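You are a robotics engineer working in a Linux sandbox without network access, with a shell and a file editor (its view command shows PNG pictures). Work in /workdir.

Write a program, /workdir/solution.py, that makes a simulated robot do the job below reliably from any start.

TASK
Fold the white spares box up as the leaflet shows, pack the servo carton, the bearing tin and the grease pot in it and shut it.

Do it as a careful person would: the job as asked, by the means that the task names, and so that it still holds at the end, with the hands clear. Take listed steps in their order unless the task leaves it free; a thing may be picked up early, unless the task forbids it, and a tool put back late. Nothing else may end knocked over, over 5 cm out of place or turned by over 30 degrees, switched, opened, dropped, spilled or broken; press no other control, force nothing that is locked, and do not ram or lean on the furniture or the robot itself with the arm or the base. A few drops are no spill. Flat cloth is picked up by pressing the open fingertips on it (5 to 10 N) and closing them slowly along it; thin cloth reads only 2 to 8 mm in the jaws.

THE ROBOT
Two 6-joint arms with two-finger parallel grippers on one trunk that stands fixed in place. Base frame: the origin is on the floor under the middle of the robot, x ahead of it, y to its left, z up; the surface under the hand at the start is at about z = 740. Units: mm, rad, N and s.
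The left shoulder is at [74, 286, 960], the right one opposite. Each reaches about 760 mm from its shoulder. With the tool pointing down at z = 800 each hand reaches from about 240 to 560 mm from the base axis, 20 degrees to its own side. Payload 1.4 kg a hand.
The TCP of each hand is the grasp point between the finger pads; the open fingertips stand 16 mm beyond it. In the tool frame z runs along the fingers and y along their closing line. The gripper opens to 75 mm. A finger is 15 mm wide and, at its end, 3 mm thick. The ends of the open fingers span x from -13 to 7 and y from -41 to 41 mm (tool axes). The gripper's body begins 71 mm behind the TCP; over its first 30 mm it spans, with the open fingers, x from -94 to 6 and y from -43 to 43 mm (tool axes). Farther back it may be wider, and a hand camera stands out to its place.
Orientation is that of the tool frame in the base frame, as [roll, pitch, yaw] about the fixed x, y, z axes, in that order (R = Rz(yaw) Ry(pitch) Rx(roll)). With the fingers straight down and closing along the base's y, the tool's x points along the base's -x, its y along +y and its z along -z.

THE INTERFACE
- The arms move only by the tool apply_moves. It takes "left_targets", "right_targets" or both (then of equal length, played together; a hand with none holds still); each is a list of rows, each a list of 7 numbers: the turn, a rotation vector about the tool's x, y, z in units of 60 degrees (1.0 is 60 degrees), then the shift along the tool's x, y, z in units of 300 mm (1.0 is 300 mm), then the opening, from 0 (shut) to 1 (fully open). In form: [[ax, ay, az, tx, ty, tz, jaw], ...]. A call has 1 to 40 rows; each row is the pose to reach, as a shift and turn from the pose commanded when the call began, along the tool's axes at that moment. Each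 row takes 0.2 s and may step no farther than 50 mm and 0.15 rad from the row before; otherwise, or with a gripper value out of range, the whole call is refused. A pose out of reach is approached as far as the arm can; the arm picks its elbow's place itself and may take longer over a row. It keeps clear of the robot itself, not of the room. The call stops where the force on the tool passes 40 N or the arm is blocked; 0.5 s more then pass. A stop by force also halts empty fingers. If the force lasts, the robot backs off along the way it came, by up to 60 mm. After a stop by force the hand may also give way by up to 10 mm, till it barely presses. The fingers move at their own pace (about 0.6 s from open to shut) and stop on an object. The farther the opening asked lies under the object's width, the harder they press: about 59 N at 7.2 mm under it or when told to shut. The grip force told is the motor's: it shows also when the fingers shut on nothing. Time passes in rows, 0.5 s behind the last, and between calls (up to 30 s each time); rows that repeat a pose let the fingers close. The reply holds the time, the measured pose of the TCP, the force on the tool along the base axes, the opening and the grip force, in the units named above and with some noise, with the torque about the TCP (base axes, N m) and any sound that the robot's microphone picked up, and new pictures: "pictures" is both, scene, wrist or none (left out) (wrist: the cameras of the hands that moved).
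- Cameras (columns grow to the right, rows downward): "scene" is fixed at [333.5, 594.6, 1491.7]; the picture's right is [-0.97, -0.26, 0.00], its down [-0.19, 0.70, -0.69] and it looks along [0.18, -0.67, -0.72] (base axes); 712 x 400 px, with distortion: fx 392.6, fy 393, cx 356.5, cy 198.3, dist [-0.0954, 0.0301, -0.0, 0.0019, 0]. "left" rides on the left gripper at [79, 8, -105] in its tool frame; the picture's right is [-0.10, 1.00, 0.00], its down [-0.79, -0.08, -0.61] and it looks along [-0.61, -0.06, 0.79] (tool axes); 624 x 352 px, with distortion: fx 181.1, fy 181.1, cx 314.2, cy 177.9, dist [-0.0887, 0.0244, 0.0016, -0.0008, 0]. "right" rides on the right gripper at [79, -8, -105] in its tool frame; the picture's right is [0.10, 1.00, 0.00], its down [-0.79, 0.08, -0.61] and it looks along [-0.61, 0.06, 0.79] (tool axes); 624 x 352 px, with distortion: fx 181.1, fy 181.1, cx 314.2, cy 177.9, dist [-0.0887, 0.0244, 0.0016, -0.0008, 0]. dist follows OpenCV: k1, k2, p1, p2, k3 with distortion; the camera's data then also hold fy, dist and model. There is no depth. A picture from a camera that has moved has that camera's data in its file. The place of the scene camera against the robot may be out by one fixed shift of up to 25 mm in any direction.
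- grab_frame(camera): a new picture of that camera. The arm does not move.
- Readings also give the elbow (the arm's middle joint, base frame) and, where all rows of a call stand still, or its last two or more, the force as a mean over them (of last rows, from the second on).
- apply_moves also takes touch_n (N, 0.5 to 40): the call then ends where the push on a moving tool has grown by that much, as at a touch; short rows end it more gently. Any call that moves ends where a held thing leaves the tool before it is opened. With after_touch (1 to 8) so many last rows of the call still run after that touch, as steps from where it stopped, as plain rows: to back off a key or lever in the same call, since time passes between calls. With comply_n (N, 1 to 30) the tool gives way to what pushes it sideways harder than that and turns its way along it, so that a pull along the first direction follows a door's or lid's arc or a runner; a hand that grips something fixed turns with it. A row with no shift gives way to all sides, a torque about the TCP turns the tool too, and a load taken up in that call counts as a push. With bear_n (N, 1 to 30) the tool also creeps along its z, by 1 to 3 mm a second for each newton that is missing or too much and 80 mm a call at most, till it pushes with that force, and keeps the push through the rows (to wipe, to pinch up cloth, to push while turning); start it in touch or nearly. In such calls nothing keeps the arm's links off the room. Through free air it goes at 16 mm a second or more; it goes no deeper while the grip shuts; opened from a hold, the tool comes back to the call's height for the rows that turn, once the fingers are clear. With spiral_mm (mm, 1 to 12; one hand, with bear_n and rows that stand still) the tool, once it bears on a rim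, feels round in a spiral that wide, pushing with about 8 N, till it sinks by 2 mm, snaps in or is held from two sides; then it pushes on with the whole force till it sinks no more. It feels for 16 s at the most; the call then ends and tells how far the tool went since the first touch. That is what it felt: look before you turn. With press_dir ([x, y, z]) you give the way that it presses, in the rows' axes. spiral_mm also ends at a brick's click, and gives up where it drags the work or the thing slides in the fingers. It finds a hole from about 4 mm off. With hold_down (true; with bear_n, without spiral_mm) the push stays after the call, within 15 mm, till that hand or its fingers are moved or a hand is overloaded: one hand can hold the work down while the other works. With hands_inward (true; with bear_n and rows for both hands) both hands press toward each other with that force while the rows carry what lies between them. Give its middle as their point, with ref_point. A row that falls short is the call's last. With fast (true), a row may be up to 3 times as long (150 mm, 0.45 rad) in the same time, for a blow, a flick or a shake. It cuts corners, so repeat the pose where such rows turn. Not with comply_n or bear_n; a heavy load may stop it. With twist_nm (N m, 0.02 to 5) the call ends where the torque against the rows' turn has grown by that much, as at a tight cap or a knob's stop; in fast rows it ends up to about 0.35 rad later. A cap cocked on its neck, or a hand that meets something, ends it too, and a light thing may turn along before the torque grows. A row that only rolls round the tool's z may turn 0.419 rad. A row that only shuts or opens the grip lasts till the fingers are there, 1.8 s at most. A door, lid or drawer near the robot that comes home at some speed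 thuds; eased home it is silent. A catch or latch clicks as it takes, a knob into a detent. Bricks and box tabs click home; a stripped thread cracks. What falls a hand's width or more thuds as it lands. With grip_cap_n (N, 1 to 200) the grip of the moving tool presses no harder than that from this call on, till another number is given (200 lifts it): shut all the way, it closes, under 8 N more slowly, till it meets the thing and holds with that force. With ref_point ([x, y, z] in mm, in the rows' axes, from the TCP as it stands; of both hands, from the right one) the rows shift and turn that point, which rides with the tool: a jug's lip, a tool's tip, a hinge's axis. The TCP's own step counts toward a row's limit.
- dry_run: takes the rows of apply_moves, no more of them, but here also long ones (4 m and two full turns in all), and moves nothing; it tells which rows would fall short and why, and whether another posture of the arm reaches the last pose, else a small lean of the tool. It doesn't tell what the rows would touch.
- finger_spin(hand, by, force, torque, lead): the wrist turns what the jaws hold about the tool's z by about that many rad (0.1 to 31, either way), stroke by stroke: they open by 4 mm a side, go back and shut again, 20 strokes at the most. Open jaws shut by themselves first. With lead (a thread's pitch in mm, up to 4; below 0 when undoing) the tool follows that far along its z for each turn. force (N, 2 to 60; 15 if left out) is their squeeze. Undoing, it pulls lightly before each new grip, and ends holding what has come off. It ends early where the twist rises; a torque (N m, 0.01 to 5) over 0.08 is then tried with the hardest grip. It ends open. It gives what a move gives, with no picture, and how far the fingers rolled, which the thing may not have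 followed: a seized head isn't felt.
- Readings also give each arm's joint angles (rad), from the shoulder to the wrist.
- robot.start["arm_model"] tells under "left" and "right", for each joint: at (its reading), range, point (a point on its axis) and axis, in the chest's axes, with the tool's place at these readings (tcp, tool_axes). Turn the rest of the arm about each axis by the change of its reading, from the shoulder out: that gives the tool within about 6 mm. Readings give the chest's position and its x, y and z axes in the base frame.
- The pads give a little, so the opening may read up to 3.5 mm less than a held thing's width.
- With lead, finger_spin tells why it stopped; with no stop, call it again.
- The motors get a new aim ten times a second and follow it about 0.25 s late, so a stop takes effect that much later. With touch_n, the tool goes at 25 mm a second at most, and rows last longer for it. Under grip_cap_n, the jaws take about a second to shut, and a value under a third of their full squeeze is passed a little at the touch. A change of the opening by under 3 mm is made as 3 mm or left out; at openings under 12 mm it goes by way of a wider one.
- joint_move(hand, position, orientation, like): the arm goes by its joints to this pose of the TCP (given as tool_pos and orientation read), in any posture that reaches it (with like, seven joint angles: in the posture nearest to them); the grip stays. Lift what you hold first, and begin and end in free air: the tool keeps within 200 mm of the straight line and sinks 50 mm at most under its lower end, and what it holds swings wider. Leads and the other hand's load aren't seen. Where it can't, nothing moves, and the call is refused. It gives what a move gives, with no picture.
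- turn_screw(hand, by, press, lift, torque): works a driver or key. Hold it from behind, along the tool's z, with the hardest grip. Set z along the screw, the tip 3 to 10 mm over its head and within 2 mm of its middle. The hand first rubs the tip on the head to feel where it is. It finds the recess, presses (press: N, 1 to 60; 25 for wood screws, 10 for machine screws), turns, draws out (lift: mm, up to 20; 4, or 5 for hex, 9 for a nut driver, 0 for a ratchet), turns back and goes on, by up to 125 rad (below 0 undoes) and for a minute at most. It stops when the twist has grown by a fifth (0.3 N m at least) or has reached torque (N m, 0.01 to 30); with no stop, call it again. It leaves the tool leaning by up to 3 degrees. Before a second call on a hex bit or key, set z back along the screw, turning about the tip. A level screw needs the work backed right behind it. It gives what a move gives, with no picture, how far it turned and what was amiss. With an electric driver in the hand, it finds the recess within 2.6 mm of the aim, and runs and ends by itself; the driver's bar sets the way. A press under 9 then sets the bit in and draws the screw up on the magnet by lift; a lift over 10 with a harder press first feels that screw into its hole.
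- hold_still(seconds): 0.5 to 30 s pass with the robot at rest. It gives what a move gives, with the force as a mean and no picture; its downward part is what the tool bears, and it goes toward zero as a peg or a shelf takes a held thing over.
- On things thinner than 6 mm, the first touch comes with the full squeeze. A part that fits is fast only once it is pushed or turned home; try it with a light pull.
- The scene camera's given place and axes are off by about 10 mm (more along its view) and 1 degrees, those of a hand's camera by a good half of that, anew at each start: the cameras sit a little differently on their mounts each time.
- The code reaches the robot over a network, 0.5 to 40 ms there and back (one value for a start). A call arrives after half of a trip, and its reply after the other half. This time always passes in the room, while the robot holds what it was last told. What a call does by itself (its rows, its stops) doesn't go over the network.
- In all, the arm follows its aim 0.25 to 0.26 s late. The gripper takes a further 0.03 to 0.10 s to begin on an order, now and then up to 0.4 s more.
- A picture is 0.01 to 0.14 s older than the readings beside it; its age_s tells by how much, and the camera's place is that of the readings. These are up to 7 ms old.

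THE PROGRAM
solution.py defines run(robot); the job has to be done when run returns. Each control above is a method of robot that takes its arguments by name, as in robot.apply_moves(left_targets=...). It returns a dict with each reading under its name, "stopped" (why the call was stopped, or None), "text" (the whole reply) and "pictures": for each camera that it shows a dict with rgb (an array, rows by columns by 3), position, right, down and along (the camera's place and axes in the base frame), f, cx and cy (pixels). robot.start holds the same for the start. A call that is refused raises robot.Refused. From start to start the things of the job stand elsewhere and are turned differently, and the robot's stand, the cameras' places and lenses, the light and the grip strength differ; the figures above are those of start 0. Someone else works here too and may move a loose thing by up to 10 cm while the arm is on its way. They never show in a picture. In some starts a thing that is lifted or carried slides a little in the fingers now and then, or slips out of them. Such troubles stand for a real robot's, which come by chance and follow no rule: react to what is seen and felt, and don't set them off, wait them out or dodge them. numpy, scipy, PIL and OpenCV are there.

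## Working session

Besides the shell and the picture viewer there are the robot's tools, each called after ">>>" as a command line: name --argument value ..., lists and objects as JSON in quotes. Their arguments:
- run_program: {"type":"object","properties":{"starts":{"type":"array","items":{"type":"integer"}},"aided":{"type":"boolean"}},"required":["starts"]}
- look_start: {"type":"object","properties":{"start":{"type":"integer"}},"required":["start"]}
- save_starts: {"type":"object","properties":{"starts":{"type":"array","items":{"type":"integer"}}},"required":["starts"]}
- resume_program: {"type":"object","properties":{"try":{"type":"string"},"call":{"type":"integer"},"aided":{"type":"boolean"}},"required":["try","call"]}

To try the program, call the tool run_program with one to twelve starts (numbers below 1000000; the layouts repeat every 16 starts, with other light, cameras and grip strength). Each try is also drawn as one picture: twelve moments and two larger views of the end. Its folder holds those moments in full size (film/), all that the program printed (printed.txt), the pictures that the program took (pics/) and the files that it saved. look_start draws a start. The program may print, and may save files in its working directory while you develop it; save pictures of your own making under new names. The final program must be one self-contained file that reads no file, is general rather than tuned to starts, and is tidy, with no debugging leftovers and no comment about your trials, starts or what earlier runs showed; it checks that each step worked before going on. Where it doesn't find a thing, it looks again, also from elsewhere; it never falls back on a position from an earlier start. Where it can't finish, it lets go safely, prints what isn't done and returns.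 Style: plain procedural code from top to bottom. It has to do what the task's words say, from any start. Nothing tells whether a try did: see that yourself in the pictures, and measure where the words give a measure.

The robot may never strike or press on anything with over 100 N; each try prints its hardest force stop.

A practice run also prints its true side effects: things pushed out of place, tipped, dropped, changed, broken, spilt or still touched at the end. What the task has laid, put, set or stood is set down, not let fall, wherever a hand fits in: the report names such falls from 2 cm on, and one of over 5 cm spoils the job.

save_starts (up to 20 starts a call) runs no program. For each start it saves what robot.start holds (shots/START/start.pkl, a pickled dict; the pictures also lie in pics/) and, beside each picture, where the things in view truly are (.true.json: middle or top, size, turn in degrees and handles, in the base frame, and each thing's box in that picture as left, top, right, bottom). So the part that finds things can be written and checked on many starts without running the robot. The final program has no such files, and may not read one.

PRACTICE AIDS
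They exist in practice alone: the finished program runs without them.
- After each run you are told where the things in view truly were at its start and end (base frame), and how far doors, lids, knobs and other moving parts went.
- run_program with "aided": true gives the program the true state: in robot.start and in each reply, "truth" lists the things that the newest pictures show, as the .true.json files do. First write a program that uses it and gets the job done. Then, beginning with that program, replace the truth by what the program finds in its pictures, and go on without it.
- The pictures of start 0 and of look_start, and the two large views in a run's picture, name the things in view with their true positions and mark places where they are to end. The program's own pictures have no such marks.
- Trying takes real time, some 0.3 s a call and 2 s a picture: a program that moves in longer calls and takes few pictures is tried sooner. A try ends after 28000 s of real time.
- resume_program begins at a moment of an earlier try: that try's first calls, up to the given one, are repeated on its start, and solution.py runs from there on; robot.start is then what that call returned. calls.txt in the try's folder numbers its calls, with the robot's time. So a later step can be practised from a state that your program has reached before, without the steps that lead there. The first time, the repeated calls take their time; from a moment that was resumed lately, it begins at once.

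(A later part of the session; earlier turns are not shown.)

```bash
cd /workdir; cat dev/core.py
```

```text
"""Fold the spares box, pack the three parts and shut it.

Lengths are in mm.  The box frame has its origin on the table under the middle
of the floor panel, y toward the lid and z up.  A hand's pose is the middle of
its fingertips and the tool's axes.
"""
import cv2
import numpy as np
from scipy.spatial.transform import Rotation

HANDS = ("left", "right")
SIDE = {"left": 1, "right": -1}
TABLE = 740.0
CARD = 3.0
TIP = 16.0
JAW = 75.0
DOWN = np.diag([-1.0, 1.0, -1.0])
UP = np.array([0.0, 0.0, 1.0])
JOINTS = [0, 1, 3, 4, 5, 6]
DEADBAND = np.array([5.0, 12.0, 10.0, 7.0, 6.0, 9.0]) / 1000
STIFFNESS = np.array([80.0, 80.0, 80.0, 10.0, 10.0, 10.0]) * 1000
FLEX = 0.07

# What the program knows: the robot, the arms' state and the filter's estimate.
S = {}


class Trouble(Exception):
    """A step did not work."""


# ---------------------------------------------------------------- geometry

def vec(*values):
    return np.array(values, float)


def rot(turn):
    return cv2.Rodrigues(np.asarray(turn, float))[0]


def rotvec(matrix):
    return Rotation.from_matrix(matrix).as_rotvec()


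def about(axis, degrees):
    return rot(np.eye(3)["xyz".index(axis)] * np.radians(degrees))


def unit(v):
    return v / (np.linalg.norm(v, axis=-1, keepdims=True) + 1e-12)


def blank_panels():
    """The die-cut blank: name -> (parent, point on the crease, outward way, outline)."""
    def strip(half0, y0, half1, y1):
        return [(-half0, y0), (half0, y0), (half1, y1), (-half1, y1)]

    panels = {
        "floor": (None, None, None, strip(91.5, -74.1, 91.5, 74.1)),
        "front": ("floor", (0, -74.1), (0, -1), strip(90.7, -74.1, 90.7, -125)),
        "top": ("front", (0, -125), (0, -1), strip(88.4, -125, 88.4, -132)),
        "inner": ("top", (0, -132), (0, -1), strip(88.2, -132, 85.3, -180.5)),
        "back": ("floor", (0, 74.1), (0, 1), strip(90.5, 74.1, 90.5, 125.1)),
        "lid": ("back", (0, 125.1), (0, 1), strip(87.2, 125.1, 87.2, 262.6)),
        "flap": ("lid", (0, 262.6), (0, 1), strip(81.3, 262.6, 70, 306)),
    }
    for s, tag in ((-1, "-"), (1, "+")):
        wall = [(91.5, -70.7), (142, -70.7), (142, 70.7), (91.5, 70.7)]
        ear = [(93.6, 70.7), (140, 70.7), (140, 111.5), (131, 129.7), (93.6, 129.7)]
        wing = [(87.2, 131), (100, 136.5), (113.5, 152), (128.5, 179.5), (128.5, 240), (87.2, 257)]
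        tab = [(32, -180.5), (67, -180.5), (66, -184), (33, -184)]
        panels["side" + tag] = ("floor", (91.5 * s, 0), (s, 0), [(x * s, y) for x, y in wall])
        for e, end in ((-1, "front"), (1, "back")):
            panels[end + " ear" + tag] = ("side" + tag, (117 * s, 70.7 * e), (0, e),
                                          [(x * s, y * e) for x, y in ear])
        panels["wing" + tag] = ("lid", (87.2 * s, 194), (s, 0), [(x * s, y) for x, y in wing])
        panels["tab" + tag] = ("inner", None, None, [(x * s, y) for x, y in tab])
    for name, (parent, point, way, outline) in panels.items():
        outline = np.array(outline, float)
        if cv2.contourArea(outline.astype(np.float32), oriented=True) < 0:
            outline = outline[::-1]
        panels[name] = (parent, point, way, outline)
    return panels


PANELS = blank_panels()
CREASES = [name for name in PANELS if PANELS[name][1] is not None]

# Places in the filter's state.  An arm has joint offsets, joint sag and its camera's mount.
ARM = {"left": 0, "right": 18}
SCENE, BOX, FOLD = 36, 42, 48
SHAKE = FOLD + len(CREASES)
STATES = SHAKE + 6


def box_frame(x=None):
    x = S["x"] if x is None else x
    return x[BOX:BOX + 3] + UP * TABLE, rot([x[BOX + 3], x[BOX + 4], 0]) @ rot(UP * x[BOX + 5])


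def fold(name):
    return float(np.degrees(S["x"][FOLD + CREASES.index(name)]))


def panel_frames(x):
    """Per panel (origin, axes) that take the flat blank's coordinates to the base frame."""
    origin, axes = box_frame(x)
    frames = {"floor": (origin + axes[:, 2] * CARD / 2, axes)}
    for name, (parent, point, way, _) in PANELS.items():
        if parent is not None:
            origin, axes = frames[parent]
            if point is not None:
                turn = rot(np.cross(vec(*way, 0), UP) * x[FOLD + CREASES.index(name)])
                pivot = vec(*point, 0)
                origin, axes = origin + axes @ (pivot - turn @ pivot), axes @ turn
            frames[name] = (origin, axes)
    return frames


# -------------------------------------------------------------- kinematics

def forward(hand, q):
    """Fingertip place, tool axes, and each joint's axis and point."""
    model = S["model"][hand]
    turn, shift, axes, points = np.eye(3), np.zeros(3), [], []
    for axis, point, angle in zip(model["axes"], model["points"], q - model["at"]):
        axes.append(turn @ axis)
        points.append(turn @ point + shift)
        step = rot(axis * angle)
        shift = shift + turn @ (point - step @ point)
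        turn = turn @ step
    return turn @ model["tip"] + shift, turn @ model["tool"], np.array(axes), np.array(points)


def inverse(hand, tip, tool, q):
    """Joint angles for a pose, and by how much (mm) they miss it within the joints' range."""
    low, high = S["model"][hand]["range"].T
    for _ in range(40):
        now, axes_now, axes, points = forward(hand, q)
        error = np.r_[tip - now, 150 * rotvec(tool @ axes_now.T)]
        if np.abs(error).max() < 0.02:
            break
        jac = np.vstack([np.cross(axes, now - points).T, 150 * axes.T])
        step = np.linalg.solve(jac.T @ jac + 10 * np.eye(6), jac.T @ error)
        q = np.clip(q + step * min(1.0, 0.3 / np.abs(step).max()), low, high)
    return q, float(np.linalg.norm(error))


def sag_levers(hand, q):
    """How the hand's weight loads each joint, in dm about its usual lever."""
    tip, tool, axes, points = forward(hand, q)
    levers = np.cross(axes, tip + tool @ vec(-40, 0, -110) - points)[:, 2]
    return (levers - vec(0, -400, -280, 0, 0, 0)) / 100


def true_joints(hand, q, x=None):
    x = S["x"] if x is None else x
    k = ARM[hand]
    return q + x[k:k + 6] + x[k + 6:k + 12] * sag_levers(hand, q)


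def motor_joints(hand, tip, tool, q):
    """The readings at which the hand truly has this pose, and how far (mm) it falls short."""
    miss = 0.0
    for _ in range(2):
        off_tip, off_tool = forward(hand, true_joints(hand, q))[:2]
        read_tip, read_tool = forward(hand, q)[:2]
        q, miss = inverse(hand, tip + read_tip - off_tip, read_tool @ off_tool.T @ tool, q)
    off = true_joints(hand, q) - q
    for _ in range(2):
        now, axes_now, axes, points = forward(hand, q + off)
        jac = np.vstack([np.cross(axes, now - points).T, 150 * axes.T])
        error = np.r_[tip - now, 150 * rotvec(tool @ axes_now.T)]
        if miss < 1:
            q = q + np.linalg.solve(jac.T @ jac + 10 * np.eye(6), jac.T @ error)
    return q, miss


def read_pose(hand, reply):
    tool = Rotation.from_euler("xyz", reply[hand + "_orientation"]).as_matrix()
    return np.array(reply[hand + "_tool_pos"]) + tool[:, 2] * TIP, tool


def read_joints(hand, reply=None):
    reply = reply or S["reply"]
    rough = np.array(reply[hand + "_joint angles"])[JOINTS]
    fine, miss = inverse(hand, *read_pose(hand, reply), rough)
    return fine if miss < 1 and np.abs(fine - rough).max() < 0.02 else rough


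def wind_up(hand, q, force):
    """How far the motors' aims must lie ahead for the fingertips to exert a force."""
    tip, _, axes, points = forward(hand, q)
    return np.cross(axes, tip - points) @ force / STIFFNESS


def hand_pose(hand):
    """Where the hand truly is."""
    q = read_joints(hand)
    return forward(hand, true_joints(hand, q) - FLEX * wind_up(hand, q, S["push"][hand]))[:2]


def aimed_pose(hand):
    """Where the hand was last sent."""
    return (*forward(hand, true_joints(hand, S["aim"][hand]))[:2], S["jaw"][hand], S["push"][hand])


def begin(robot):
    start = robot.start
    S.update(robot=robot, reply=start, model={}, aim={}, sent={}, jaw={}, drift={}, push={}, mount={})
    for hand in HANDS:
        model, chest = start["arm_model"][hand], np.array(start["chest position"])
        tool = Rotation.from_matrix(np.array(model["tool_axes"]).T).as_matrix()
        S["model"][hand] = {
            "at": np.array(model["at"])[JOINTS], "axes": unit(np.array(model["axis"])[JOINTS]),
            "points": np.array(model["point"])[JOINTS] + chest, "tool": tool,
            "tip": np.array(model["tcp"]) + chest + tool[:, 2] * TIP,
            "range": np.array(model["range"])[JOINTS] + vec(0.09, -0.09)}
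        S["aim"][hand] = read_joints(hand)
        S["sent"][hand] = read_pose(hand, start)
        S["jaw"][hand] = start[hand + "_opening"]
        S["drift"][hand] = np.zeros(6)
        S["push"][hand] = np.zeros(3)
    arm = [0.03, 0.04, 0.04, 0.06, 0.04, 0.03, 1e-5, 0.006, 0.006, 0.01, 0.01, 0.005, 6, 4, 7, 0.01, 0.01, 0.01]
    spread = arm + arm + [20] * 3 + [0.02] * 3 + [40, 40, 0.2, 0.001, 0.001, 0.1] + [0.004] * len(CREASES) + [1] * 6
    S["x"], S["cov"] = np.zeros(STATES), np.diag(np.square(spread))


# ------------------------------------------------------------------ motion
# A pose is (fingertips' middle, tool axes, jaw opening, force that the tips exert).

def tool_axes(heading, lean=(0, 0)):
    """Fingers down, the hand's bulk toward heading (degrees), the tips swung toward lean (degrees)."""
    return rot(np.cross(-UP, np.radians(vec(*lean, 0)))) @ about("z", heading) @ DOWN


def home_joints(hand, tip):
    """A posture from which the usual solution for a pose is found."""
    out = tip - S["model"][hand]["points"][0]
    return vec(np.arctan2(out[1], out[0]) * S["model"][hand]["axes"][0][2], 0.8, 1.3, 0.9, 1.57, 0)


def reachable(hand, pose):
    """The pose, leaned outward as little as the arm needs to get there."""
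    tip, tool = pose[:2]
    out = unit((tip - S["model"][hand]["points"][0]) * vec(1, 1, 0))
    for lean in range(0, 66, 3):
        leaned = rot(np.cross(-UP, out) * np.radians(lean)) @ tool
        q, miss = motor_joints(hand, tip, leaned, home_joints(hand, tip))
        if miss < 1 and q[3] < S["model"][hand]["range"][3, 1] - 0.04:
            return (tip, leaned, *pose[2:])
    raise Trouble("the %s hand does not reach %s" % (hand, np.round(tip)))


def joints_for(hand, pose, q):
    q, miss = motor_joints(hand, pose[0], pose[1], q)
    if miss > 3:
        raise Trouble("the %s hand does not reach %s" % (hand, np.round(pose[0])))
    return q


def row(sent, pose, jaw):
    (tip0, tool0), (tip, tool) = sent, pose
    shift = tool0.T @ (tip - tool[:, 2] * TIP - tip0 + tool0[:, 2] * TIP) / 300
    turn = rotvec(tool0.T @ tool) / (np.pi / 3)
    return [float(v) for v in (*turn, *shift, np.clip(jaw / JAW, 0, 1))]


def resync(hand):
    """After a move fell short: make the commanded pose a known one again."""
    tip, tool = read_pose(hand, S["reply"])
    try:
        S["reply"] = S["robot"].joint_move(
            hand=hand, position=[float(v) for v in tip - tool[:, 2] * TIP],
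            orientation=[float(v) for v in Rotation.from_matrix(tool).as_euler("xyz")])
    except S["robot"].Refused:
        pass
    S["sent"][hand], S["aim"][hand] = (tip, tool), read_joints(hand)
    S["drift"][hand], S["push"][hand] = np.zeros(6), np.zeros(3)


def play(tracks, **options):
    """Run rows of (joints, jaw, force), leading the soft and sticky joints by what they need."""
    steps = {}
    for hand, track in tracks.items():
        before, drift, steps[hand] = S["aim"][hand], S["drift"][hand], []
        for q, jaw, force in track:
            drift = np.clip(drift + (q - before) / (0.25 * DEADBAND), -1, 1)
            lead = drift * DEADBAND + (1 + FLEX) * wind_up(hand, q, force)
            steps[hand].append((forward(hand, q + lead)[:2], jaw, q, drift, force))
            before = q
    for first in range(0, max(map(len, steps.values())), 40):
        batch = {hand: steps[hand][first:first + 40] for hand in steps}
        rows = {hand + "_targets": [row(S["sent"][hand], pose, jaw) for pose, jaw, *_ in batch[hand]]
                for hand in steps}
        reply = S["reply"] = S["robot"].apply_moves(**rows, **options)
        for hand in steps:
            S["sent"][hand], S["jaw"][hand], S["aim"][hand], S["drift"][hand], S["push"][hand] = batch[hand][-1]
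        note("move", reply)
        short = [str(value) for key, value in reply.items() if "out of reach" in key]
        if reply["stopped"] or short:
            for hand in steps:
                resync(hand)
            raise Trouble("a move ended early: %s" % (reply["stopped"] or short[0]))


def move(paths, step=30.0, rest=0, **options):
    """Take each hand in straight lines through its poses, at most step mm to a row."""
    now = {hand: aimed_pose(hand) for hand in paths}
    tracks = {hand: [(S["aim"][hand],)] for hand in paths}
    for i in range(max(map(len, paths.values()))):
        goal = {hand: path[min(i, len(path) - 1)] for hand, path in paths.items()}
        turns = {hand: rotvec(now[hand][1].T @ goal[hand][1]) for hand in paths}
        count = 1
        for hand in paths:
            shift, turn = np.linalg.norm(goal[hand][0] - now[hand][0]), np.linalg.norm(turns[hand])
            push = np.linalg.norm(goal[hand][3] - now[hand][3])
            count = max(count, shift / step, shift / 40 + turn / 1.5 + push / 3.5, turn / 0.11 + push / 3.5,
                        turn * 60 / step)
        count = int(np.ceil(count - 1e-6))
        for hand in paths:
            for f in np.arange(1, count + 1) / count:
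                tip, jaw, force = (now[hand][k] + f * (goal[hand][k] - now[hand][k]) for k in (0, 2, 3))
                q = joints_for(hand, (tip, now[hand][1] @ rot(f * turns[hand])), tracks[hand][-1][0])
                tracks[hand].append((q, jaw, force))
        now = goal
    play({hand: track[1:] + track[-1:] * rest for hand, track in tracks.items()}, **options)


def travel(paths):
    """Take each hand through its poses in free air, by its joints."""
    tracks = {}
    for hand, path in paths.items():
        q, jaw, tracks[hand] = S["aim"][hand], S["jaw"][hand], []
        for pose in path:
            goal = joints_for(hand, pose, home_joints(hand, pose[0]))
            shares = np.linspace(0, 1, 41)
            way = [forward(hand, q + f * (goal - q))[:2] for f in shares]
            rows = np.cumsum([0] + [max(np.linalg.norm(b[0] - a[0]) / 38, np.linalg.norm(rotvec(a[1].T @ b[1])) / 0.115)
                                    + 1e-6 for a, b in zip(way, way[1:])])
            for f in np.interp(np.linspace(0, rows[-1], int(np.ceil(rows[-1])) + 1)[1:], rows, shares):
                tracks[hand].append((q + f * (goal - q), jaw + f * (pose[2] - jaw), np.zeros(3)))
            q, jaw = goal, pose[2]
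    count = max(map(len, tracks.values()))
    play({hand: track + track[-1:] * (count - len(track)) for hand, track in tracks.items()})


def settle(hand, within=1.0):
    """In free air: nudge the joints that friction left off their aim."""
< truncated lines 351-360 >
..."] = S["robot"].apply_moves(**rows)
        S["sent"][hand], S["drift"][hand] = pose, lead / DEADBAND
        note("settle", S["reply"])


# ------------------------------------------------------------------ vision

def camera_pose(camera, shot, x):
    """Place and axes (columns: right, down, along) of a camera, with its errors applied."""
    if camera == "scene":
        place = shot["position"] + x[SCENE:SCENE + 3]
        axes = rot(x[SCENE + 3:SCENE + 6]) @ np.array([shot["right"], shot["down"], shot["along"]]).T
        return place, axes
    k = ARM[camera] + 12
    tip, tool = forward(camera, true_joints(camera, shot["joints"], x))[:2]
    tip, tool = tip + x[SHAKE:SHAKE + 3], rot(x[SHAKE + 3:]) @ tool
    place, axes = S["mount"][camera]
    return tip + tool @ (place + x[k:k + 3]), tool @ rot(x[k + 3:k + 6]) @ axes


def project(shot, pose, points):
    local = (points - pose[0]) @ pose[1]
    depth = np.maximum(local[..., 2], 1.0)
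    u, v = local[..., 0] / depth, local[..., 1] / depth
    k1, k2, p1, p2, k3 = shot.get("dist", np.zeros(5))
    r = np.minimum(u * u + v * v, 9.0)
    gain = 1 + r * (k1 + r * (k2 + r * k3))
    return np.stack([shot["f"] * (u * gain + 2 * p1 * u * v + p2 * (r + 2 * u * u)) + shot["cx"],
                     shot.get("fy", shot["f"]) * (v * gain + p1 * (r + 2 * v * v) + 2 * p2 * u * v) + shot["cy"]], -1)


def sample(image, pixels, border=cv2.BORDER_REPLICATE):
    pixels = pixels.astype(np.float32)
    return cv2.remap(image, pixels[..., 0], pixels[..., 1], cv2.INTER_LINEAR, borderMode=border)


def snap(camera):
    reply = S["robot"].grab_frame(camera=camera)
    shot = dict(reply["pictures"][camera], camera=camera)
    shot["smooth"] = cv2.GaussianBlur(shot["rgb"].astype(np.float32), (0, 0), 0.7)
    if camera != "scene":
        readings = reply if camera + "_tool_pos" in reply else S["reply"]
        shot["joints"] = read_joints(camera, readings)
        if camera not in S["mount"]:
            tip, tool = read_pose(camera, readings)
            axes = Rotation.from_matrix(np.array([shot["right"], shot["down"], shot["along"]]).T).as_matrix()
            S["mount"][camera] = (tool.T @ (shot["position"] - tip), tool.T @ axes)
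    note("snap", reply, shot)
    return shot


def warmth(colour):
    return (colour[..., 0] - colour[..., 2]) / (colour[..., 0] + colour[..., 2] + 1)


def first_panel(frames, eye, points):
    """Along each ray from the eye through a point: share of the way to the nearest card."""
    nearest = np.full(len(points), np.inf)
    for name, (origin, axes) in frames.items():
        start, rays = (eye - origin) @ axes, (points - eye) @ axes
        share = -start[2] / np.where(np.abs(rays[:, 2]) < 1e-9, 1e-9, rays[:, 2])
        hits = start[:2] + share[:, None] * rays[:, :2]
        outline = PANELS[name][3]
        sides = unit(np.roll(outline, -1, 0) - outline)
        gaps = hits[:, None] - outline
        inside = (sides[:, 0] * gaps[..., 1] - sides[:, 1] * gaps[..., 0] > -0.3).all(1) & (share > 0)
        nearest = np.where(inside, np.minimum(nearest, share), nearest)
    return nearest


def outline_points(spacing=5.0):
    """Points along every panel's edges: panel, place, way along the edge."""
    names, places, ways = [], [], []
    for name, (_, _, _, outline) in PANELS.items():
        for a, b in zip(outline, np.roll(outline, -1, 0)):
            length = np.linalg.norm(b - a)
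            count = int((length - 4) / spacing)
            for i in range(count):
                names.append(name)
                places.append(vec(*(a + (b - a) * (2 + (i + 0.5) / count * (length - 4)) / length), 0))
                ways.append(vec(*(b - a) / length, 0))
    return np.array(names), np.array(places), np.array(ways)


EDGE_PANEL, EDGE_PLACE, EDGE_WAY = outline_points()


def silhouette(shot, x):
    """The card's outline against the table as the camera should see it."""
    frames, pose = panel_frames(x), camera_pose(shot["camera"], shot, x)
    points, ways, outs = np.zeros((3, len(EDGE_PLACE), 3))
    facing = np.zeros(len(EDGE_PLACE))
    for name, (origin, axes) in frames.items():
        own = EDGE_PANEL == name
        height = (pose[0] - origin) @ axes[:, 2]
        points[own] = origin + (EDGE_PLACE[own] + UP * np.sign(height) * CARD / 2) @ axes.T
        ways[own] = EDGE_WAY[own] @ axes.T
        outs[own] = np.cross(EDGE_WAY[own], UP) @ axes.T
        facing[own] = abs(height)
    pixels = project(shot, pose, points)
    slope = np.stack([project(shot, pose, points + 0.1 * d) - pixels for d in np.eye(3)], -1) / 0.1
    along = np.einsum("nij,nj->ni", slope, ways)
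    normals = unit(along[:, ::-1] * vec(1, -1))
    normals *= np.sign(np.einsum("ni,nij,nj->n", normals, slope, outs))[:, None]
    gains = np.einsum("ni,nij->nj", normals, slope)
    scale = np.linalg.norm(gains, axis=1) + 1e-9
    distance = np.linalg.norm(points - pose[0], axis=1)
    height, width = shot["rgb"].shape[:2]
    keep = ((points - pose[0]) @ pose[1][:, 2] > 0.42 * distance) & (facing > 0.1 * distance)
    keep &= (pixels > 3).all(1) & (pixels < vec(width - 4, height - 4)).all(1)
    across = gains / scale[:, None]
    for gap in (2.5 + 0.5 / scale, 3.0 + 2.5 / scale):
        keep &= np.isinf(first_panel(frames, pose[0], points + across * gap[:, None]))
    weights = np.minimum(1.0, np.linalg.norm(along, axis=1) * 5 / 4)
    return {"panels": EDGE_PANEL[keep], "points": points[keep], "pixels": pixels[keep], "normals": normals[keep],
            "gains": gains[keep], "weights": weights[keep], "frames": frames, "pose": pose}


def edge_jacobian(shot, x, view):
    """How far each outline point moves across its edge (px) for a change of each state."""
    points, gains, camera = view["points"], view["gains"], shot["camera"]
    jac = np.zeros((len(points), STATES))

    def turning(pivot):
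        return np.cross(points - pivot, gains)

    jac[:, BOX:BOX + 3], jac[:, BOX + 3:BOX + 6] = gains, turning(box_frame(x)[0])
    for name in set(view["panels"]):
        own, part = view["panels"] == name, name
        while part != "floor":
            parent, point, way, _ = PANELS[part]
            if point is not None:
                origin, axes = view["frames"][parent]
                axis = axes @ np.cross(vec(*way, 0), UP)
                jac[own, FOLD + CREASES.index(part)] = turning(origin + axes @ vec(*point, 0))[own] @ axis
            part = parent
    eye = view["pose"][0]
    if camera == "scene":
        jac[:, SCENE:SCENE + 3], jac[:, SCENE + 3:SCENE + 6] = -gains, -turning(eye)
    else:
        k = ARM[camera]
        tip, tool, axes, pivots = forward(camera, true_joints(camera, shot["joints"], x))
        jac[:, k:k + 6] = -np.stack([turning(pivot) @ axis for axis, pivot in zip(axes, pivots)], 1)
        jac[:, k + 6:k + 12] = jac[:, k:k + 6] * sag_levers(camera, shot["joints"])
        jac[:, k + 12:k + 15], jac[:, k + 15:k + 18] = -gains @ tool, -turning(eye) @ tool
        jac[:, SHAKE:SHAKE + 3], jac[:, SHAKE + 3:] = -gains, -turning(tip)
    return jac


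def edge_strength(shot, view, offsets):
    """Per outline point and offset (px): how much it looks like card giving way to table."""
    colours = sample(shot["smooth"], view["pixels"][:, None] + offsets[None, :, None] * view["normals"][:, None])
    blue, warm = np.log(colours[..., 2] + 15), warmth(colours)
    drop = colours[:, 3:-7, 2] - colours[:, 7:-3, 2]
    browner = warm[:, 10:] - warm[:, :-10]
    fits = (browner > 0.07) & (blue[:, :-10] - blue[:, 10:] > 0.12)
    return offsets[5:-5], drop / (colours[:, :-10, 2] + 15), fits


def find_edges(shot, view, reach):
    """Offset (px) of the best edge within reach of each outline point, and whether there is one."""
    widest = np.ceil(reach.max())
    offsets, drop, fits = edge_strength(shot, view, np.arange(-widest - 3, widest + 3.1, 0.5))
    score = np.minimum(drop, 0.3 + 0.1 * drop) * fits * (np.abs(offsets) <= reach[:, None])
    score = score * (1 - 0.3 * (offsets / reach[:, None]) ** 2)
    score[:, 1:-1] *= (drop[:, 1:-1] >= drop[:, :-2]) & (drop[:, 1:-1] >= drop[:, 2:])
    best, rows = np.argmax(score[:, 1:-1], 1) + 1, np.arange(len(score))
    before, peak, after = (drop[rows, best + i] for i in (-1, 0, 1))
    fine = np.clip(0.25 * (before - after) / np.minimum(before - 2 * peak + after, -1e-6), -0.25, 0.25)
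    return offsets[best] + fine, score[rows, best] > 0.06


def loosen(index, spread, value=None):
    """Tell the filter that a state may have changed (and what it is likely to be now)."""
    S["cov"][index, index] += spread ** 2
    if value is not None:
        S["x"][index] = value


def loosen_box(shift, degrees):
    for index, spread in ((BOX, shift), (BOX + 1, shift), (BOX + 5, np.radians(degrees))):
        loosen(index, spread)


def expect(name, degrees, spread):
    loosen(FOLD + CREASES.index(name), np.radians(spread), np.radians(degrees))


def fit(shot, start=None):
    """Fit the filter's estimate to the card's outline in a picture: (state, covariance, matches, points)."""
    prior, cov = S["x"].copy(), S["cov"].copy()
    prior[SHAKE:] = 0
    cov[SHAKE:], cov[:, SHAKE:] = 0, 0
    cov[SHAKE:, SHAKE:] = np.diag(np.square([0.8, 0.8, 0.8, 0.004, 0.004, 0.004]))
    x, known, after = (prior if start is None else start).copy(), np.linalg.inv(cov), cov
    good = found = np.zeros(0, bool)
    for limit in (30, 22, 15, 10, 6, 4, 3, 2.5):
        view = silhouette(shot, x)
        if len(view["points"]) < 5:
            return prior, cov, 0, 0
        jac = edge_jacobian(shot, x, view)
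        reach = np.clip(2 + 2.5 * np.sqrt(np.einsum("ni,ij,nj->n", jac, cov, jac)), 2.5, limit)
        offsets, found = find_edges(shot, view, reach)
        change = np.zeros(STATES)
        for _ in range(5):
            misfit = offsets - jac @ change
            weights = found * view["weights"] / (1 + (misfit / (0.35 * reach)) ** 2) ** 2 / (0.4 + 0.1 * reach) ** 2
            after = np.linalg.inv(known + jac.T @ (weights[:, None] * jac))
            change = after @ (jac.T @ (weights * offsets) + known @ (prior - x))
        x = x + change
        good = found & (np.abs(offsets - jac @ change) < 1.0)
    return x, (after + after.T) / 2, int(good.sum()), len(found)


def look(*cameras):
    """Take pictures and update the estimate; gives the number of outline points that matched."""
    total = 0
    for camera in cameras:
        shot = snap(camera)
        x, cov, matches, points = fit(shot)
        if matches >= 12:
            S["x"], S["cov"] = x, cov
            total += matches
        note("fit", None, shot, matches, points)
    return total


def top_view(shot, x, xs, ys, height):
    """The picture as seen from above, for a level plane; rows run along x, columns along y."""
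    grid = np.stack([*np.meshgrid(xs, ys, indexing="ij"), np.full((len(xs), len(ys)), height)], -1)
    pose = camera_pose(shot["camera"], shot, x)
    pixels = project(shot, pose, grid)
    pixels[unit(grid - pose[0]) @ pose[1][:, 2] < 0.42] = -9
    return sample(shot["smooth"], pixels, cv2.BORDER_CONSTANT)


def match_blank(shot, yaws):
    """Search the table for the flat blank: (x, y, yaw, score)."""
    cell, half = 4.0, 90
    xs, ys = np.arange(-260, 1000, cell), np.arange(-700, 900, cell)
    view = top_view(shot, S["x"], xs, ys, TABLE + CARD)
    warm, bright = warmth(view), view[..., 0] > 55
    middle = bright & (np.abs(xs - 450) < 200)[:, None] & (np.abs(ys - 50) < 400)
    if middle.sum() < 500:
        return 0.0, 0.0, 0.0, 0.0
    split = (np.percentile(warm[middle], 8) + np.percentile(warm[middle], 85)) / 2
    card = (np.clip((split - warm) / 0.05, -1, 1) * bright).astype(np.float32)
    best = (0.0, 0.0, 0.0, -1.0)
    for yaw in yaws:
        shape = np.zeros((2 * half + 1,) * 2, np.uint8)
        for _, _, _, outline in PANELS.values():
            corners = outline @ rot(UP * yaw)[:2, :2].T / cell + half
            cv2.fillPoly(shape, [np.round(corners[:, ::-1] * 16).astype(np.int32)], 1, shift=4)
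        shape = cv2.morphologyEx(shape, cv2.MORPH_CLOSE, np.ones((3, 3)))
        rim = shape - cv2.erode(shape, np.ones((11, 11)))
        ring = cv2.dilate(shape, np.ones((11, 11))) - shape
        pattern = (0.3 * shape / shape.sum() + 0.25 * rim / rim.sum() - 0.45 * ring / ring.sum()).astype(np.float32)
        _, score, _, (j, i) = cv2.minMaxLoc(cv2.matchTemplate(card, pattern, cv2.TM_CCORR))
        if score > best[3]:
            best = (xs[i + half], ys[j + half], yaw, score)
    return best


def acquire(shot, found):
    """Fit a picture in which the flat blank was found at (x, y, yaw) by the camera's present estimate."""
    x, cov = S["x"], S["cov"]
    guess = x.copy()
    guess[[BOX, BOX + 1, BOX + 5]] = found[0], found[1], x[BOX + 5] + wrap(found[2] - x[BOX + 5])
    x, cov, matches, points = fit(shot, guess)
    note("fit", None, dict(shot, x=x), matches, points)
    if matches < 60:
        return False
    S["x"], S["cov"] = x, cov
    return True


def wrap(angle):
    return (angle + np.pi) % (2 * np.pi) - np.pi


def find_fingertips(shot):
    """Pixels of the two open fingertips in a hand camera's picture, or None."""
    place, axes = S["mount"][shot["camera"]]
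    red, tips = shot["smooth"][..., 0], []
    for side in (-1, 1):
        u, v = np.round(project(shot, (place, axes), vec(4.5, side * 38.5, 0))).astype(int)
        patch = cv2.resize(red[v - 22:v + 38, u - 24:u + 24], None, fx=4, fy=4, interpolation=cv2.INTER_LINEAR)
        dark, light = np.percentile(patch[-40:], 12), np.percentile(patch[:80], 30)
        if light < 1.6 * dark:
            return None
        _, labels, stats, _ = cv2.connectedComponentsWithStats((patch < (dark + light) / 2).astype(np.uint8))
        if len(stats) < 2:
            return None
        rows, columns = np.nonzero(labels == 1 + np.argmax(stats[1:, cv2.CC_STAT_AREA]))
        end = columns[rows < rows.min() + 8]
        if rows.min() < 8 or np.ptp(end) > 36:
            return None
        tips.append(((end.mean() + 0.5) / 4 - 0.5 + u - 24, rows.min() / 4 - 0.5 + v - 22))
    return np.array(tips)


def fit_mount(shot, tips):
    """Correct a hand camera's mount so that the open fingertips are where it sees them."""
    hand = shot["camera"]
    k, (place, axes) = ARM[hand] + 12, S["mount"][hand]
    ends = np.array([vec(4.5, side * (S["reply"][hand + "_opening"] / 2 + 1.2), 0) for side in (-1, 1)])

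    def seen(x):
        return project(shot, (place + x[k:k + 3], rot(x[k + 3:k + 6]) @ axes), ends).ravel()

    prior, x, cov = S["x"], S["x"].copy(), S["cov"]
    for _ in range(3):
        jac = np.zeros((4, STATES))
        for i in range(k, k + 6):
            jac[:, i] = (seen(x + 1e-4 * np.eye(STATES)[i]) - seen(x)) / 1e-4
        gain = cov @ jac.T @ np.linalg.inv(jac @ cov @ jac.T + np.diag([0.3, 0.6, 0.3, 0.6]) ** 2)
        x = prior + gain @ (tips.ravel() - seen(x) + jac @ (x - prior))
    S["x"], S["cov"] = x, cov - gain @ jac @ cov
```

```bash
cd /workdir; cat dev/job.py; cat dev/x5.py dev/dbg.py
```

```text
# ------------------------------------------------------------ the job's poses
# Poses are given about the box: x away from the robot, y toward the lid, z up.  Where the
# lid points to the right, everything is mirrored and the hands change roles.

def plan_frame(place=None):
    x, y, yaw = S["x"][[BOX, BOX + 1, BOX + 5]] if place is None else place
    return vec(x, y, TABLE), rot(UP * yaw) @ np.diag([S["mirror"], 1, 1])


def at(x, y, z, heading, lean=(0, 0), jaw=0.0, force=(0, 0, 0), pad=0, frame=None):
    """A hand's pose; with pad (1 or -1) the place is that of one finger."""
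    origin, axes = frame or plan_frame()
    tool = tool_axes(heading, lean)
    tip = origin + axes @ (vec(x, y, z) - tool[:, 1] * pad * jaw / 2)
    return tip, axes @ tool * vec(1, np.linalg.det(axes), 1), jaw, axes @ vec(*force)


def in_box(point):
    origin, axes = plan_frame()
    return (point - origin) @ axes


def panel(name, side):
    """The name of the far (1) or near (-1) one of a pair of panels."""
    return name + ("+" if side * S["mirror"] > 0 else "-")


def easy(hand, point, turn=0.0, lean=(0, 0), jaw=JAW):
    """A pose over a point of the base frame that comes easily to the arm."""
    out = point - S["model"][hand]["points"][0]
    return reachable(hand, (point, tool_axes(np.degrees(np.arctan2(out[1], out[0])) + turn, lean), jaw, np.zeros(3)))


def raised(hand, pose, height, jaw=None):
    """The pose at another height over the table, with no force."""
    return reachable(hand, (vec(*pose[0][:2], TABLE + height), pose[1], pose[2] if jaw is None else jaw, np.zeros(3)))


def parked(hand):
    return easy(hand, vec(330, 340 * SIDE[hand], TABLE + 150))


def park(*hands):
    travel({hand: [parked(hand)] for hand in hands})


# ------------------------------------------------------------------ folding

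FINGERS = np.array([(x, side * y, -h) for h in range(0, 41, 2) for side in (-1, 1)
                    for y in [2 + 0.105 * h] for x in (min(5 + 0.3 * h, 7), -4 - 0.8 * h)], float)


def hold(hand, x, y, heading, lean, force=16.0):
    """Press the floor panel to the table with closed fingers."""
    pose = reachable(hand, at(x, y, CARD + 1, heading, lean))
    travel({hand: [raised(hand, pose, 75)]})
    move({hand: [raised(hand, pose, 10), raised(hand, pose, -3), raised(hand, pose, -4), (*pose[:3], -UP * force)]})


def lift_off(*hands, height=75):
    """Stop pushing and go straight up."""
    move({hand: [(*aimed_pose(hand)[:3], np.zeros(3)), raised(hand, aimed_pose(hand), height)] for hand in hands})


def brace(hand, force):
    """The pose in which the holding hand also takes a sideways force."""
    tip, tool, jaw, push = aimed_pose(hand)
    return tip, tool, jaw, push * UP + force * vec(1, 1, 0)


def pushed_to(hand, name):
    """How far the closed fingers have folded a panel (degrees), their lever, and the way they fold it."""
    tip, tool = hand_pose(hand)
    parent, point, way, outline = PANELS[name]
    origin, axes = panel_frames(S["x"])[parent]
    local = (tip + FINGERS @ tool.T - origin) @ axes
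    out = (local[:, :2] - point) @ way
    lever = np.hypot(out, local[:, 2])
    flat = local[:, :2] + np.outer(lever - out, way)
    gaps = np.array([cv2.pointPolygonTest(outline.astype(np.float32), tuple(p), True) for p in flat])
    angle = np.arctan2(local[:, 2], out) + CARD / 2 / lever
    best = np.argmax(np.where(gaps > -1, angle, -9))
    if gaps[best] <= -1:
        raise Trouble("the fingers missed the " + name)
    normal = axes @ vec(*(-np.sin(angle[best]) * vec(*way)), np.cos(angle[best]))
    return np.degrees(angle[best]), lever[best], normal


def pry(hand, other, crease, way, length, heading, lean, force, degrees=38):
    """Raise a flat panel a little, by the friction of a finger's pad on its cut edge."""
    way, tool = vec(*way, 0), tool_axes(heading, lean)
    pad = np.sign(tool[:, 1] @ way)

    def pose(out, z, inward=0.0, up=0.0):
        return at(*(vec(*crease, z) + way * out), heading, lean, 56, UP * up - way * inward, pad)

    def finger():
        place = in_box(hand_pose(hand)[0]) + tool[:, 1] * pad * 28 - vec(*crease, 0)
        return place @ way, place[2]

    travel({hand: [raised(hand, pose(length + 9, 0), 75)]})
    move({hand: [pose(length + 9, 14), pose(length + 9, 5), pose(length + 9, 0), pose(length + 9, 0, 0, -4)]}, rest=1)
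    say("  down", np.array(finger()), S["reply"][hand + "_force"])
    move({hand: [pose(length, 0, 4, -4), pose(length, 0, force, -4)],
          other: [aimed_pose(other), brace(other, -0.5 * pose(0, 0, force)[3])]}, step=4, rest=1)
    say("  edge", np.array(finger()), S["reply"][hand + "_force"])
    ground, top = finger()[1], length * np.sin(np.radians(degrees))
    for rise in range(8, int(top) + 36, 8):
        z = min(rise, top)
        move({hand: [pose(np.sqrt(length ** 2 - z ** 2), z, force * (1 - 0.25 * z / top), 1 + 0.25 * (rise - z))]}, step=4, rest=1)
        if finger()[1] - ground > top - 3:
            break
    tsay("  pried %s %s %d" % (np.round(finger(), 1), S["reply"][hand + "_force"], rise), None)
    move({hand: [(*aimed_pose(hand)[:3], np.zeros(3)), pose(length + 8, top + 8)],
          other: [brace(other, np.zeros(3))]}, step=10)
    tsay("  freed", None)


def fold_over(hand, other, crease, way, length, heading, lean, moment, end):
    """Pry a flat panel up and bend it to an angle from which it springs back to about upright."""
    pry(hand, other, crease, way, length, heading, lean, 8.5)
    way, lever = vec(*way, 0), length - 17

    def pose(out, z, inward=0.0, up=0.0):
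        return at(*(vec(*crease, z) + way * out), heading, lean, 0, UP * up - way * inward)

    def bent(degrees, share=1.0):
        c, s = np.cos(np.radians(degrees)), np.sin(np.radians(degrees))
        if degrees < 90:
            return pose(length * c, max(length * s - 17, 4), 5.5, 2 * c)
        return pose(lever * c + 2 * s, lever * s + 1.5 - 1.5 * c, *(share * moment / lever * vec(s, c)))

    def go(label, *poses, rest=1):
        move({hand: list(poses)}, step=8, rest=rest)
        place = in_box(hand_pose(hand)[0]) - vec(*crease, 0)
        tsay("  %s %s F%s" % (label, np.round([place @ way, place[2]]), np.round(S["reply"][hand + "_force"] @ plan_frame()[1])), None)

    go("up", pose(length + 12, 25), pose(length + 10, 3), pose(length - 3, 3), pose(length - 5, 4, 3, 2), bent(40), bent(65), bent(90))
    go("over", *[bent(a) for a in np.linspace(110, end, 4)], rest=8)
    go("off", bent(end, 0), bent(120, 0), pose(0, lever + 4), pose(10, 75))


def fold_side(side):
    hand, other = (S["lid hand"], S["front hand"])[::side]
    S["tag"] = panel("side", side)
    hold(other, -55 * side, -15 * side, -70, (14 * side, 12 * side))
    fold_over(hand, other, (91.5 * side, 0), (side, 0), 50.5, -90 * side, (-8 * side, -12 * side), 200, 140)
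    expect(panel("side", side), 77, 8)
    inspect(other)


def ready(hand):
    """The pose in which a hand waits over its own end of the box."""
    end = 1 if hand == S["lid hand"] else -1
    return reachable(hand, at(10, 150 * end, 110, 0, (0, -12 * end), JAW))


def inspect(holder):
    """Take both hands back and look at the box."""
    worker = HANDS[holder == "left"]
    travel({worker: [ready(worker)]})
    lift_off(holder, height=85)
    travel({holder: [ready(holder)]})
    loosen_box(2, 1)
    look(*HANDS)
    cheat()


def swing(hand, pose, reached, angle, end, lever, effort):
    """Push a panel round its crease in steps, each as hard as the last one showed to be needed."""
    most = 2.5 * effort
    for _ in range(14):
        aim = min(angle + 24, end)
        move({hand: [pose(aim, effort)]}, step=10, rest=1)
        angle = reached()
        tsay("    aim %.0f got %.0f effort %.1f" % (aim, angle, effort), None)
        if angle > end - 5:
            return
        effort = np.clip(effort + 0.08 * lever * np.radians(aim - angle), 0, most)
    raise Trouble("a panel does not go round")


def fold_ear(hand, name, side, end):
    """Start an ear with a twist between the fingers, which spares its wall, and push it round."""
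    cheat()
    hinge = 91.5 + 42 / np.tan(np.radians(fold(panel("side", side))))
    first, lean = (-85 if side < 0 and end < 0 else -90 * end), (0, -8 * end)
    pad = side * np.sign(tool_axes(first)[0, 1])

    def pose(degrees, force=0.0, jaw=36, lever=47, z=33, pad=pad):
        c, s = np.cos(np.radians(degrees)), np.sin(np.radians(degrees))
        heading = first + side * end * min(1.25 * degrees, 65)
        return reachable(hand, at((hinge - lever * s) * side, (70.7 + lever * c) * end, z, heading, lean, jaw,
                                  (-force * side * c, -force * end * s, 0), pad))

    def reached():
        tip, tool = hand_pose(hand)
        x, y, _ = in_box(tip + tool[:, 1] * pad * S["mirror"] * 18)
        return np.degrees(np.arctan2(hinge - x * side, y * end - 70.7)) % 360

    travel({hand: [raised(hand, pose(0, 0, 54, 38, pad=0), 80)]})
    look(hand)
    move({hand: [pose(0, 0, 54, 38, z=80, pad=0), pose(0, 0, 54, 38, pad=0)]})
    move({hand: [pose(0, 0, 9, 38, pad=0)] * 3 + [pose(a, 0, 9, 38, pad=0) for a in (17, 35, 52)]}, step=12, rest=1)
    tsay("  twisted", None)
    move({hand: [pose(56, 1.2, 9, 40), pose(62, 1.2, 22, 43), pose(68, 1.2)]}, step=6)
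    swing(hand, pose, reached, 68, 126, 46, 1.2)
    move({hand: [pose(120), pose(95), pose(65), pose(65, z=80)]})
    tsay("  in", None)
    expect(name, 76, 8)


def fold_ears(end):
    hand, other = (S["lid hand"], S["front hand"])[::end]
    hold(other, -12, -45 * end, 0, (0, 28 * end))
    for side in (-1, 1):
        S["tag"] = name = panel("back ear" if end > 0 else "front ear", side)
        fold_ear(hand, name, side, end)
    inspect(other)


def fold_front():
    hand, other = S["front hand"], S["lid hand"]
    S["tag"] = "front"
    hold(other, -14, 25, 0, (0, -25))
    pry(hand, other, (0, -74.1), (0, -1), 106.4, 0, (0, 14), 6.5, 48)

    def pose(y, z, forward=0.0, up=0.0, lean=14, jaw=0):
        return reachable(hand, at(-6, y, z, 0, (0, lean), jaw, (0, forward, up), 1))

    def go(*poses, rest=1):
        move({hand: list(poses)}, step=10, rest=rest)
        tip, tool = hand_pose(hand)
        tsay("  %s F%s j%.0f" % (np.round(in_box(tip + tool[:, 1] * S["mirror"] * S["jaw"][hand] / 2)), np.round(S["reply"][hand + "_force"] @ plan_frame()[1]), S["reply"][hand + "_opening"]), None)

    def lifted(degrees):
        c, s = np.cos(np.radians(degrees)), np.sin(np.radians(degrees))
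        return pose(-70 - 104 * c, 104 * s - 20, 3.7, 2 * c)

    go(pose(-200, 55), pose(-198, 12), pose(-174, 12), lifted(25), lifted(45), lifted(65))
    go(lifted(85), lifted(100))
    checkpoint("front up")
    roll()


def roll():
    hand, other = S["front hand"], S["lid hand"]
    S["tag"] = "roll"

    def go(*poses, rest=1):
        move({hand: list(poses)}, step=8, rest=rest)
        tip, tool = hand_pose(hand)
        tsay("  %s F%s j%.0f" % (np.round(in_box(tip + tool[:, 1] * S["mirror"] * S["jaw"][hand] / 2)), np.round(S["reply"][hand + "_force"] @ plan_frame()[1]), S["reply"][hand + "_opening"]), None)

    def pose(y, z, forward=0.0, up=0.0, lean=14, jaw=0):
        return reachable(hand, at(-6, y, z, 0, (0, lean), jaw, (0, forward, up), 1))

    go(pose(-46, 80, 4, -4.5, 18, 40))
    go(pose(-36, 67, 1.5, -6.5, 20, 70))
    go(pose(-35, 54, 0, -7.5, 20, 66))
    checkpoint("level")
    go(pose(-37, 39, 0, -8, 14, 52))
    go(pose(-45, 27, 0, -7, 6, 36))
    go(pose(-54, 20, 0, -5, 0, 24))
    go(pose(-62, 17, 0, -2, -2, 14))
    go(pose(-70, 17, 0, 0, -2, 0), rest=4)
    go(pose(-50, 17, 0, 0, -2, 40), rest=3)
    go(pose(-50, 80, 0, 0, 0, 40))
    inspect(other)
    snap("scene")
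    tsay("rolled", None)
    checkpoint("rolled")


# --------------------------------------------------------------- getting ready

def find_blank():
    for hand in HANDS:
        resync(hand)
    park(*HANDS)
    shot = snap("scene")
    found = match_blank(shot, np.radians(np.arange(0, 360, 4)))
    S["x"][[BOX, BOX + 1, BOX + 5]] = found[0], found[1], wrap(found[2])
    if not acquire(shot, found):
        raise Trouble("the flat box was not found")
    S["mirror"] = 1 if np.cos(S["x"][BOX + 5]) > 0 else -1
    S["lid hand"], S["front hand"] = HANDS[::S["mirror"]]


def survey(hand, views):
    """Look at the flat blank from some sides, to learn where the hand truly is."""
    for i, (x, y, z, turn, lean) in enumerate(views):
        side = SIDE[hand]
        travel({hand: [easy(hand, box_frame()[0] + vec(x, y * side, z), turn * side, (0, lean * side))]})
        shot = snap(hand)
        if i == 0:
            tips = find_fingertips(shot)
            if tips is not None:
                fit_mount(shot, tips)
            say(hand, tips is not None, acquire(shot, match_blank(shot, S["x"][BOX + 5] + np.radians(np.arange(-12, 13, 3)))))
        else:
            x, cov, matches, points = fit(shot)
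            say(hand, matches, points, "tip change", forward(hand, true_joints(hand, shot["joints"], x))[0] - hand_pose(hand)[0], "box", x[BOX:BOX + 2])
            S["x"], S["cov"] = x, cov
            note("fit", None, shot, matches, points)
    park(hand)


def drag_blank(goal):
    """Slide the flat blank to (x, y, yaw) with a fingertip of each hand on it."""
    start = S["x"][[BOX, BOX + 1, BOX + 5]]
    change = np.r_[goal[:2] - start[:2], wrap(goal[2] - start[2])]
    spots = {}
    for hand, y in ((S["front hand"], -155), (S["lid hand"], 200)):
        middle = at(0, y, 0, 0, frame=plan_frame(start + change / 2))[0]
        spots[hand] = (np.clip(400 - middle[0], -55, 55), y)

    def pose(hand, share, z, force=0.0):
        frame = plan_frame(start + share * change)
        point, ahead = (at(*spots[hand], z, 0, frame=f)[0] for f in (frame, plan_frame(start + (share + 0.01) * change)))
        return (*easy(hand, point, jaw=0)[:3], force * (0.5 * unit(ahead - point) - UP))

    travel({hand: [pose(hand, 0, 50)] for hand in HANDS})
    move({hand: [pose(hand, 0, 12), (*pose(hand, 0, CARD)[:3], -5 * UP)] for hand in HANDS}, rest=1)
    tsay("down %s" % [np.round(hand_pose(h)[0] - aimed_pose(h)[0]) for h in HANDS], None)
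    for f in (0.25, 0.5, 0.75, 1):
        move({hand: [pose(hand, f, CARD, 5)] for hand in HANDS}, step=12, rest=1)
        tsay("drag %s %s" % (np.round((start + f * change) * vec(1, 1, 57.3)), [np.round(hand_pose(h)[0] - aimed_pose(h)[0]) for h in HANDS]), None)
    lift_off(*HANDS, height=50)
    S["x"][[BOX, BOX + 1, BOX + 5]] = start + change
    loosen_box(25, 8)
    park(*HANDS)
    shot = snap("scene")
    acquire(shot, match_blank(shot, S["x"][BOX + 5] + np.radians(np.arange(-30, 31, 3))))
    tsay("dragged %s" % np.round(S["x"][[BOX, BOX + 1, BOX + 5]] * vec(1, 1, 57.3)), None)


VIEWS = [(-10, 0, 150, 0, 0), (40, 20, 70, 40, 0), (-20, -50, 70, -50, -15), (20, 40, 90, 70, -20)]


def work_place(x=380.0):
    return vec(x, 30 * S["mirror"], np.radians(20 if S["mirror"] > 0 else 160))


def folds():
    fold_side(1)
    checkpoint("far")
    folds1()


def folds1():
    fold_side(-1)
    checkpoint("sides")
    folds2()


def folds2():
    fold_ears(1)
    fold_ears(-1)
    checkpoint("ears")
    fold_front()
def job(robot):
    begin(robot); S['tag']='find'; find_blank(); say('scene',S['x'][BOX:BOX+6])
    for h in HANDS: survey(h,VIEWS[:2])
    checkpoint('seen'); S['tag']='drag'
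    drag_blank(work_place())
    for h in HANDS: survey(h,VIEWS)
    checkpoint('placed')
    folds()


# ---- development only
import pickle, copy, time
LOG=[]
def note(kind,reply,shot=None,*more):
    e={'kind':kind,'wall':time.time(),'tag':S.get('tag'),'more':more,'x':S['x'].copy(),'aim':dict(S['aim']),'sent':dict(S['sent']),'drift':dict(S['drift'])}
    if reply is not None: e['reply']={k:v for k,v in reply.items() if k not in('pictures','text')}; e['text']=[l for l in reply.get('text','').split('\n') if not l.startswith(('left_','right_','chest','clock')) and 'joints allow' not in l]
    if reply is not None and 'truth' in reply: S['truth']=reply['truth']
    if reply is not None:
        for k,v in reply.items():
            if 'sound' in k or 'heard' in k: say('SOUND',k,v)
    if kind=='snap': e['shot']={k:v for k,v in shot.items() if k!='smooth'}; e['cov']=S['cov'].astype(np.float64)
    if kind=='fit' and 'x' in shot: e['x']=shot['x']
    LOG.append(e)
OUT=[]
def say(*a):
    OUT.append(' '.join(str(np.round(v,1)) if isinstance(v,(np.ndarray,float)) else str(v) for v in a))
def dump():
    pickle.dump({'ck':CK,'log':LOG,'model':S['model'],'mount':S['mount'],'S':{k:v for k,v in S.items() if k not in('robot','reply')}},open('log.pkl','wb'))
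    open('out.txt','w').write('\n'.join(OUT)+'\n')
NAMES={'left side':'side-','right side':'side+','left front ear':'front ear-','right front ear':'front ear+','left back ear':'back ear-','right back ear':'back ear+','front wall':'front','wall top':'top','inner wall':'inner','back wall':'back','lid':'lid','lid flap':'flap','left lid wing':'wing-','right lid wing':'wing+'}
def tangles(tr=None):
    return {NAMES[t['name'][17:]]:t['now'] for t in (tr or S.get('truth',[])) if 'now' in t and t['name'][17:] in NAMES}
def tbox(tr=None):
    for t in (tr or S.get('truth',[])):
        if t['name']=='white spares box': return t['centre'],t['yaw'],t['tilt']
def tsay(label,cam='scene'):
    if cam: snap(cam)
    b=tbox(); now={k:round(v) for k,v in tangles().items()}
    if b: now['box']='%d,%d,%d,%d,%d'%(b[0][0],b[0][1],b[0][2]-741,b[1],b[2])
    ch={k:v for k,v in now.items() if (v!=SEEN.get(k) if k=='box' else abs(v-SEEN.get(k,0))>1)}; SEEN.update(ch)
    say(label,'|',' '.join('%s=%s'%(k.replace(' ear','E').replace('front','F').replace('back','B') if 'ear' in k else k,v) for k,v in sorted(ch.items())))
SEEN={}
def cheat():
    for k,v in tangles().items(): expect(k,v,0.5)
CK={}
class Counted:
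    def __init__(s,r,n): s.r=r; s.n=n; s.Refused=r.Refused; s.start=r.start
    def __getattr__(s,k):
        f=getattr(s.r,k)
        def g(**kw):
            s.n+=1
            return f(**kw)
        return g
def checkpoint(name):
    CK[name]=(S['robot'].n,copy.deepcopy({k:({a:b for a,b in v.items() if a!='pictures'} if k=='reply' else v) for k,v in S.items() if k!='robot'}))
    say('CK',name,S['robot'].n)
def run(robot):
    try:
        if 'RESUME' in globals():
            import base64
            n,st=pickle.loads(base64.b64decode(RESUME)); S.update(st); S['robot']=Counted(robot,n)
            globals()[ENTRY]()
        else: job(Counted(robot,0))
    except Exception as e:
        import traceback; say('EXC',repr(e),[(f.name,f.lineno) for f in traceback.extract_tb(e.__traceback__)])
        try: S['tag']='exc'; tsay('at exc')
        except Exception: pass
    dump()
```

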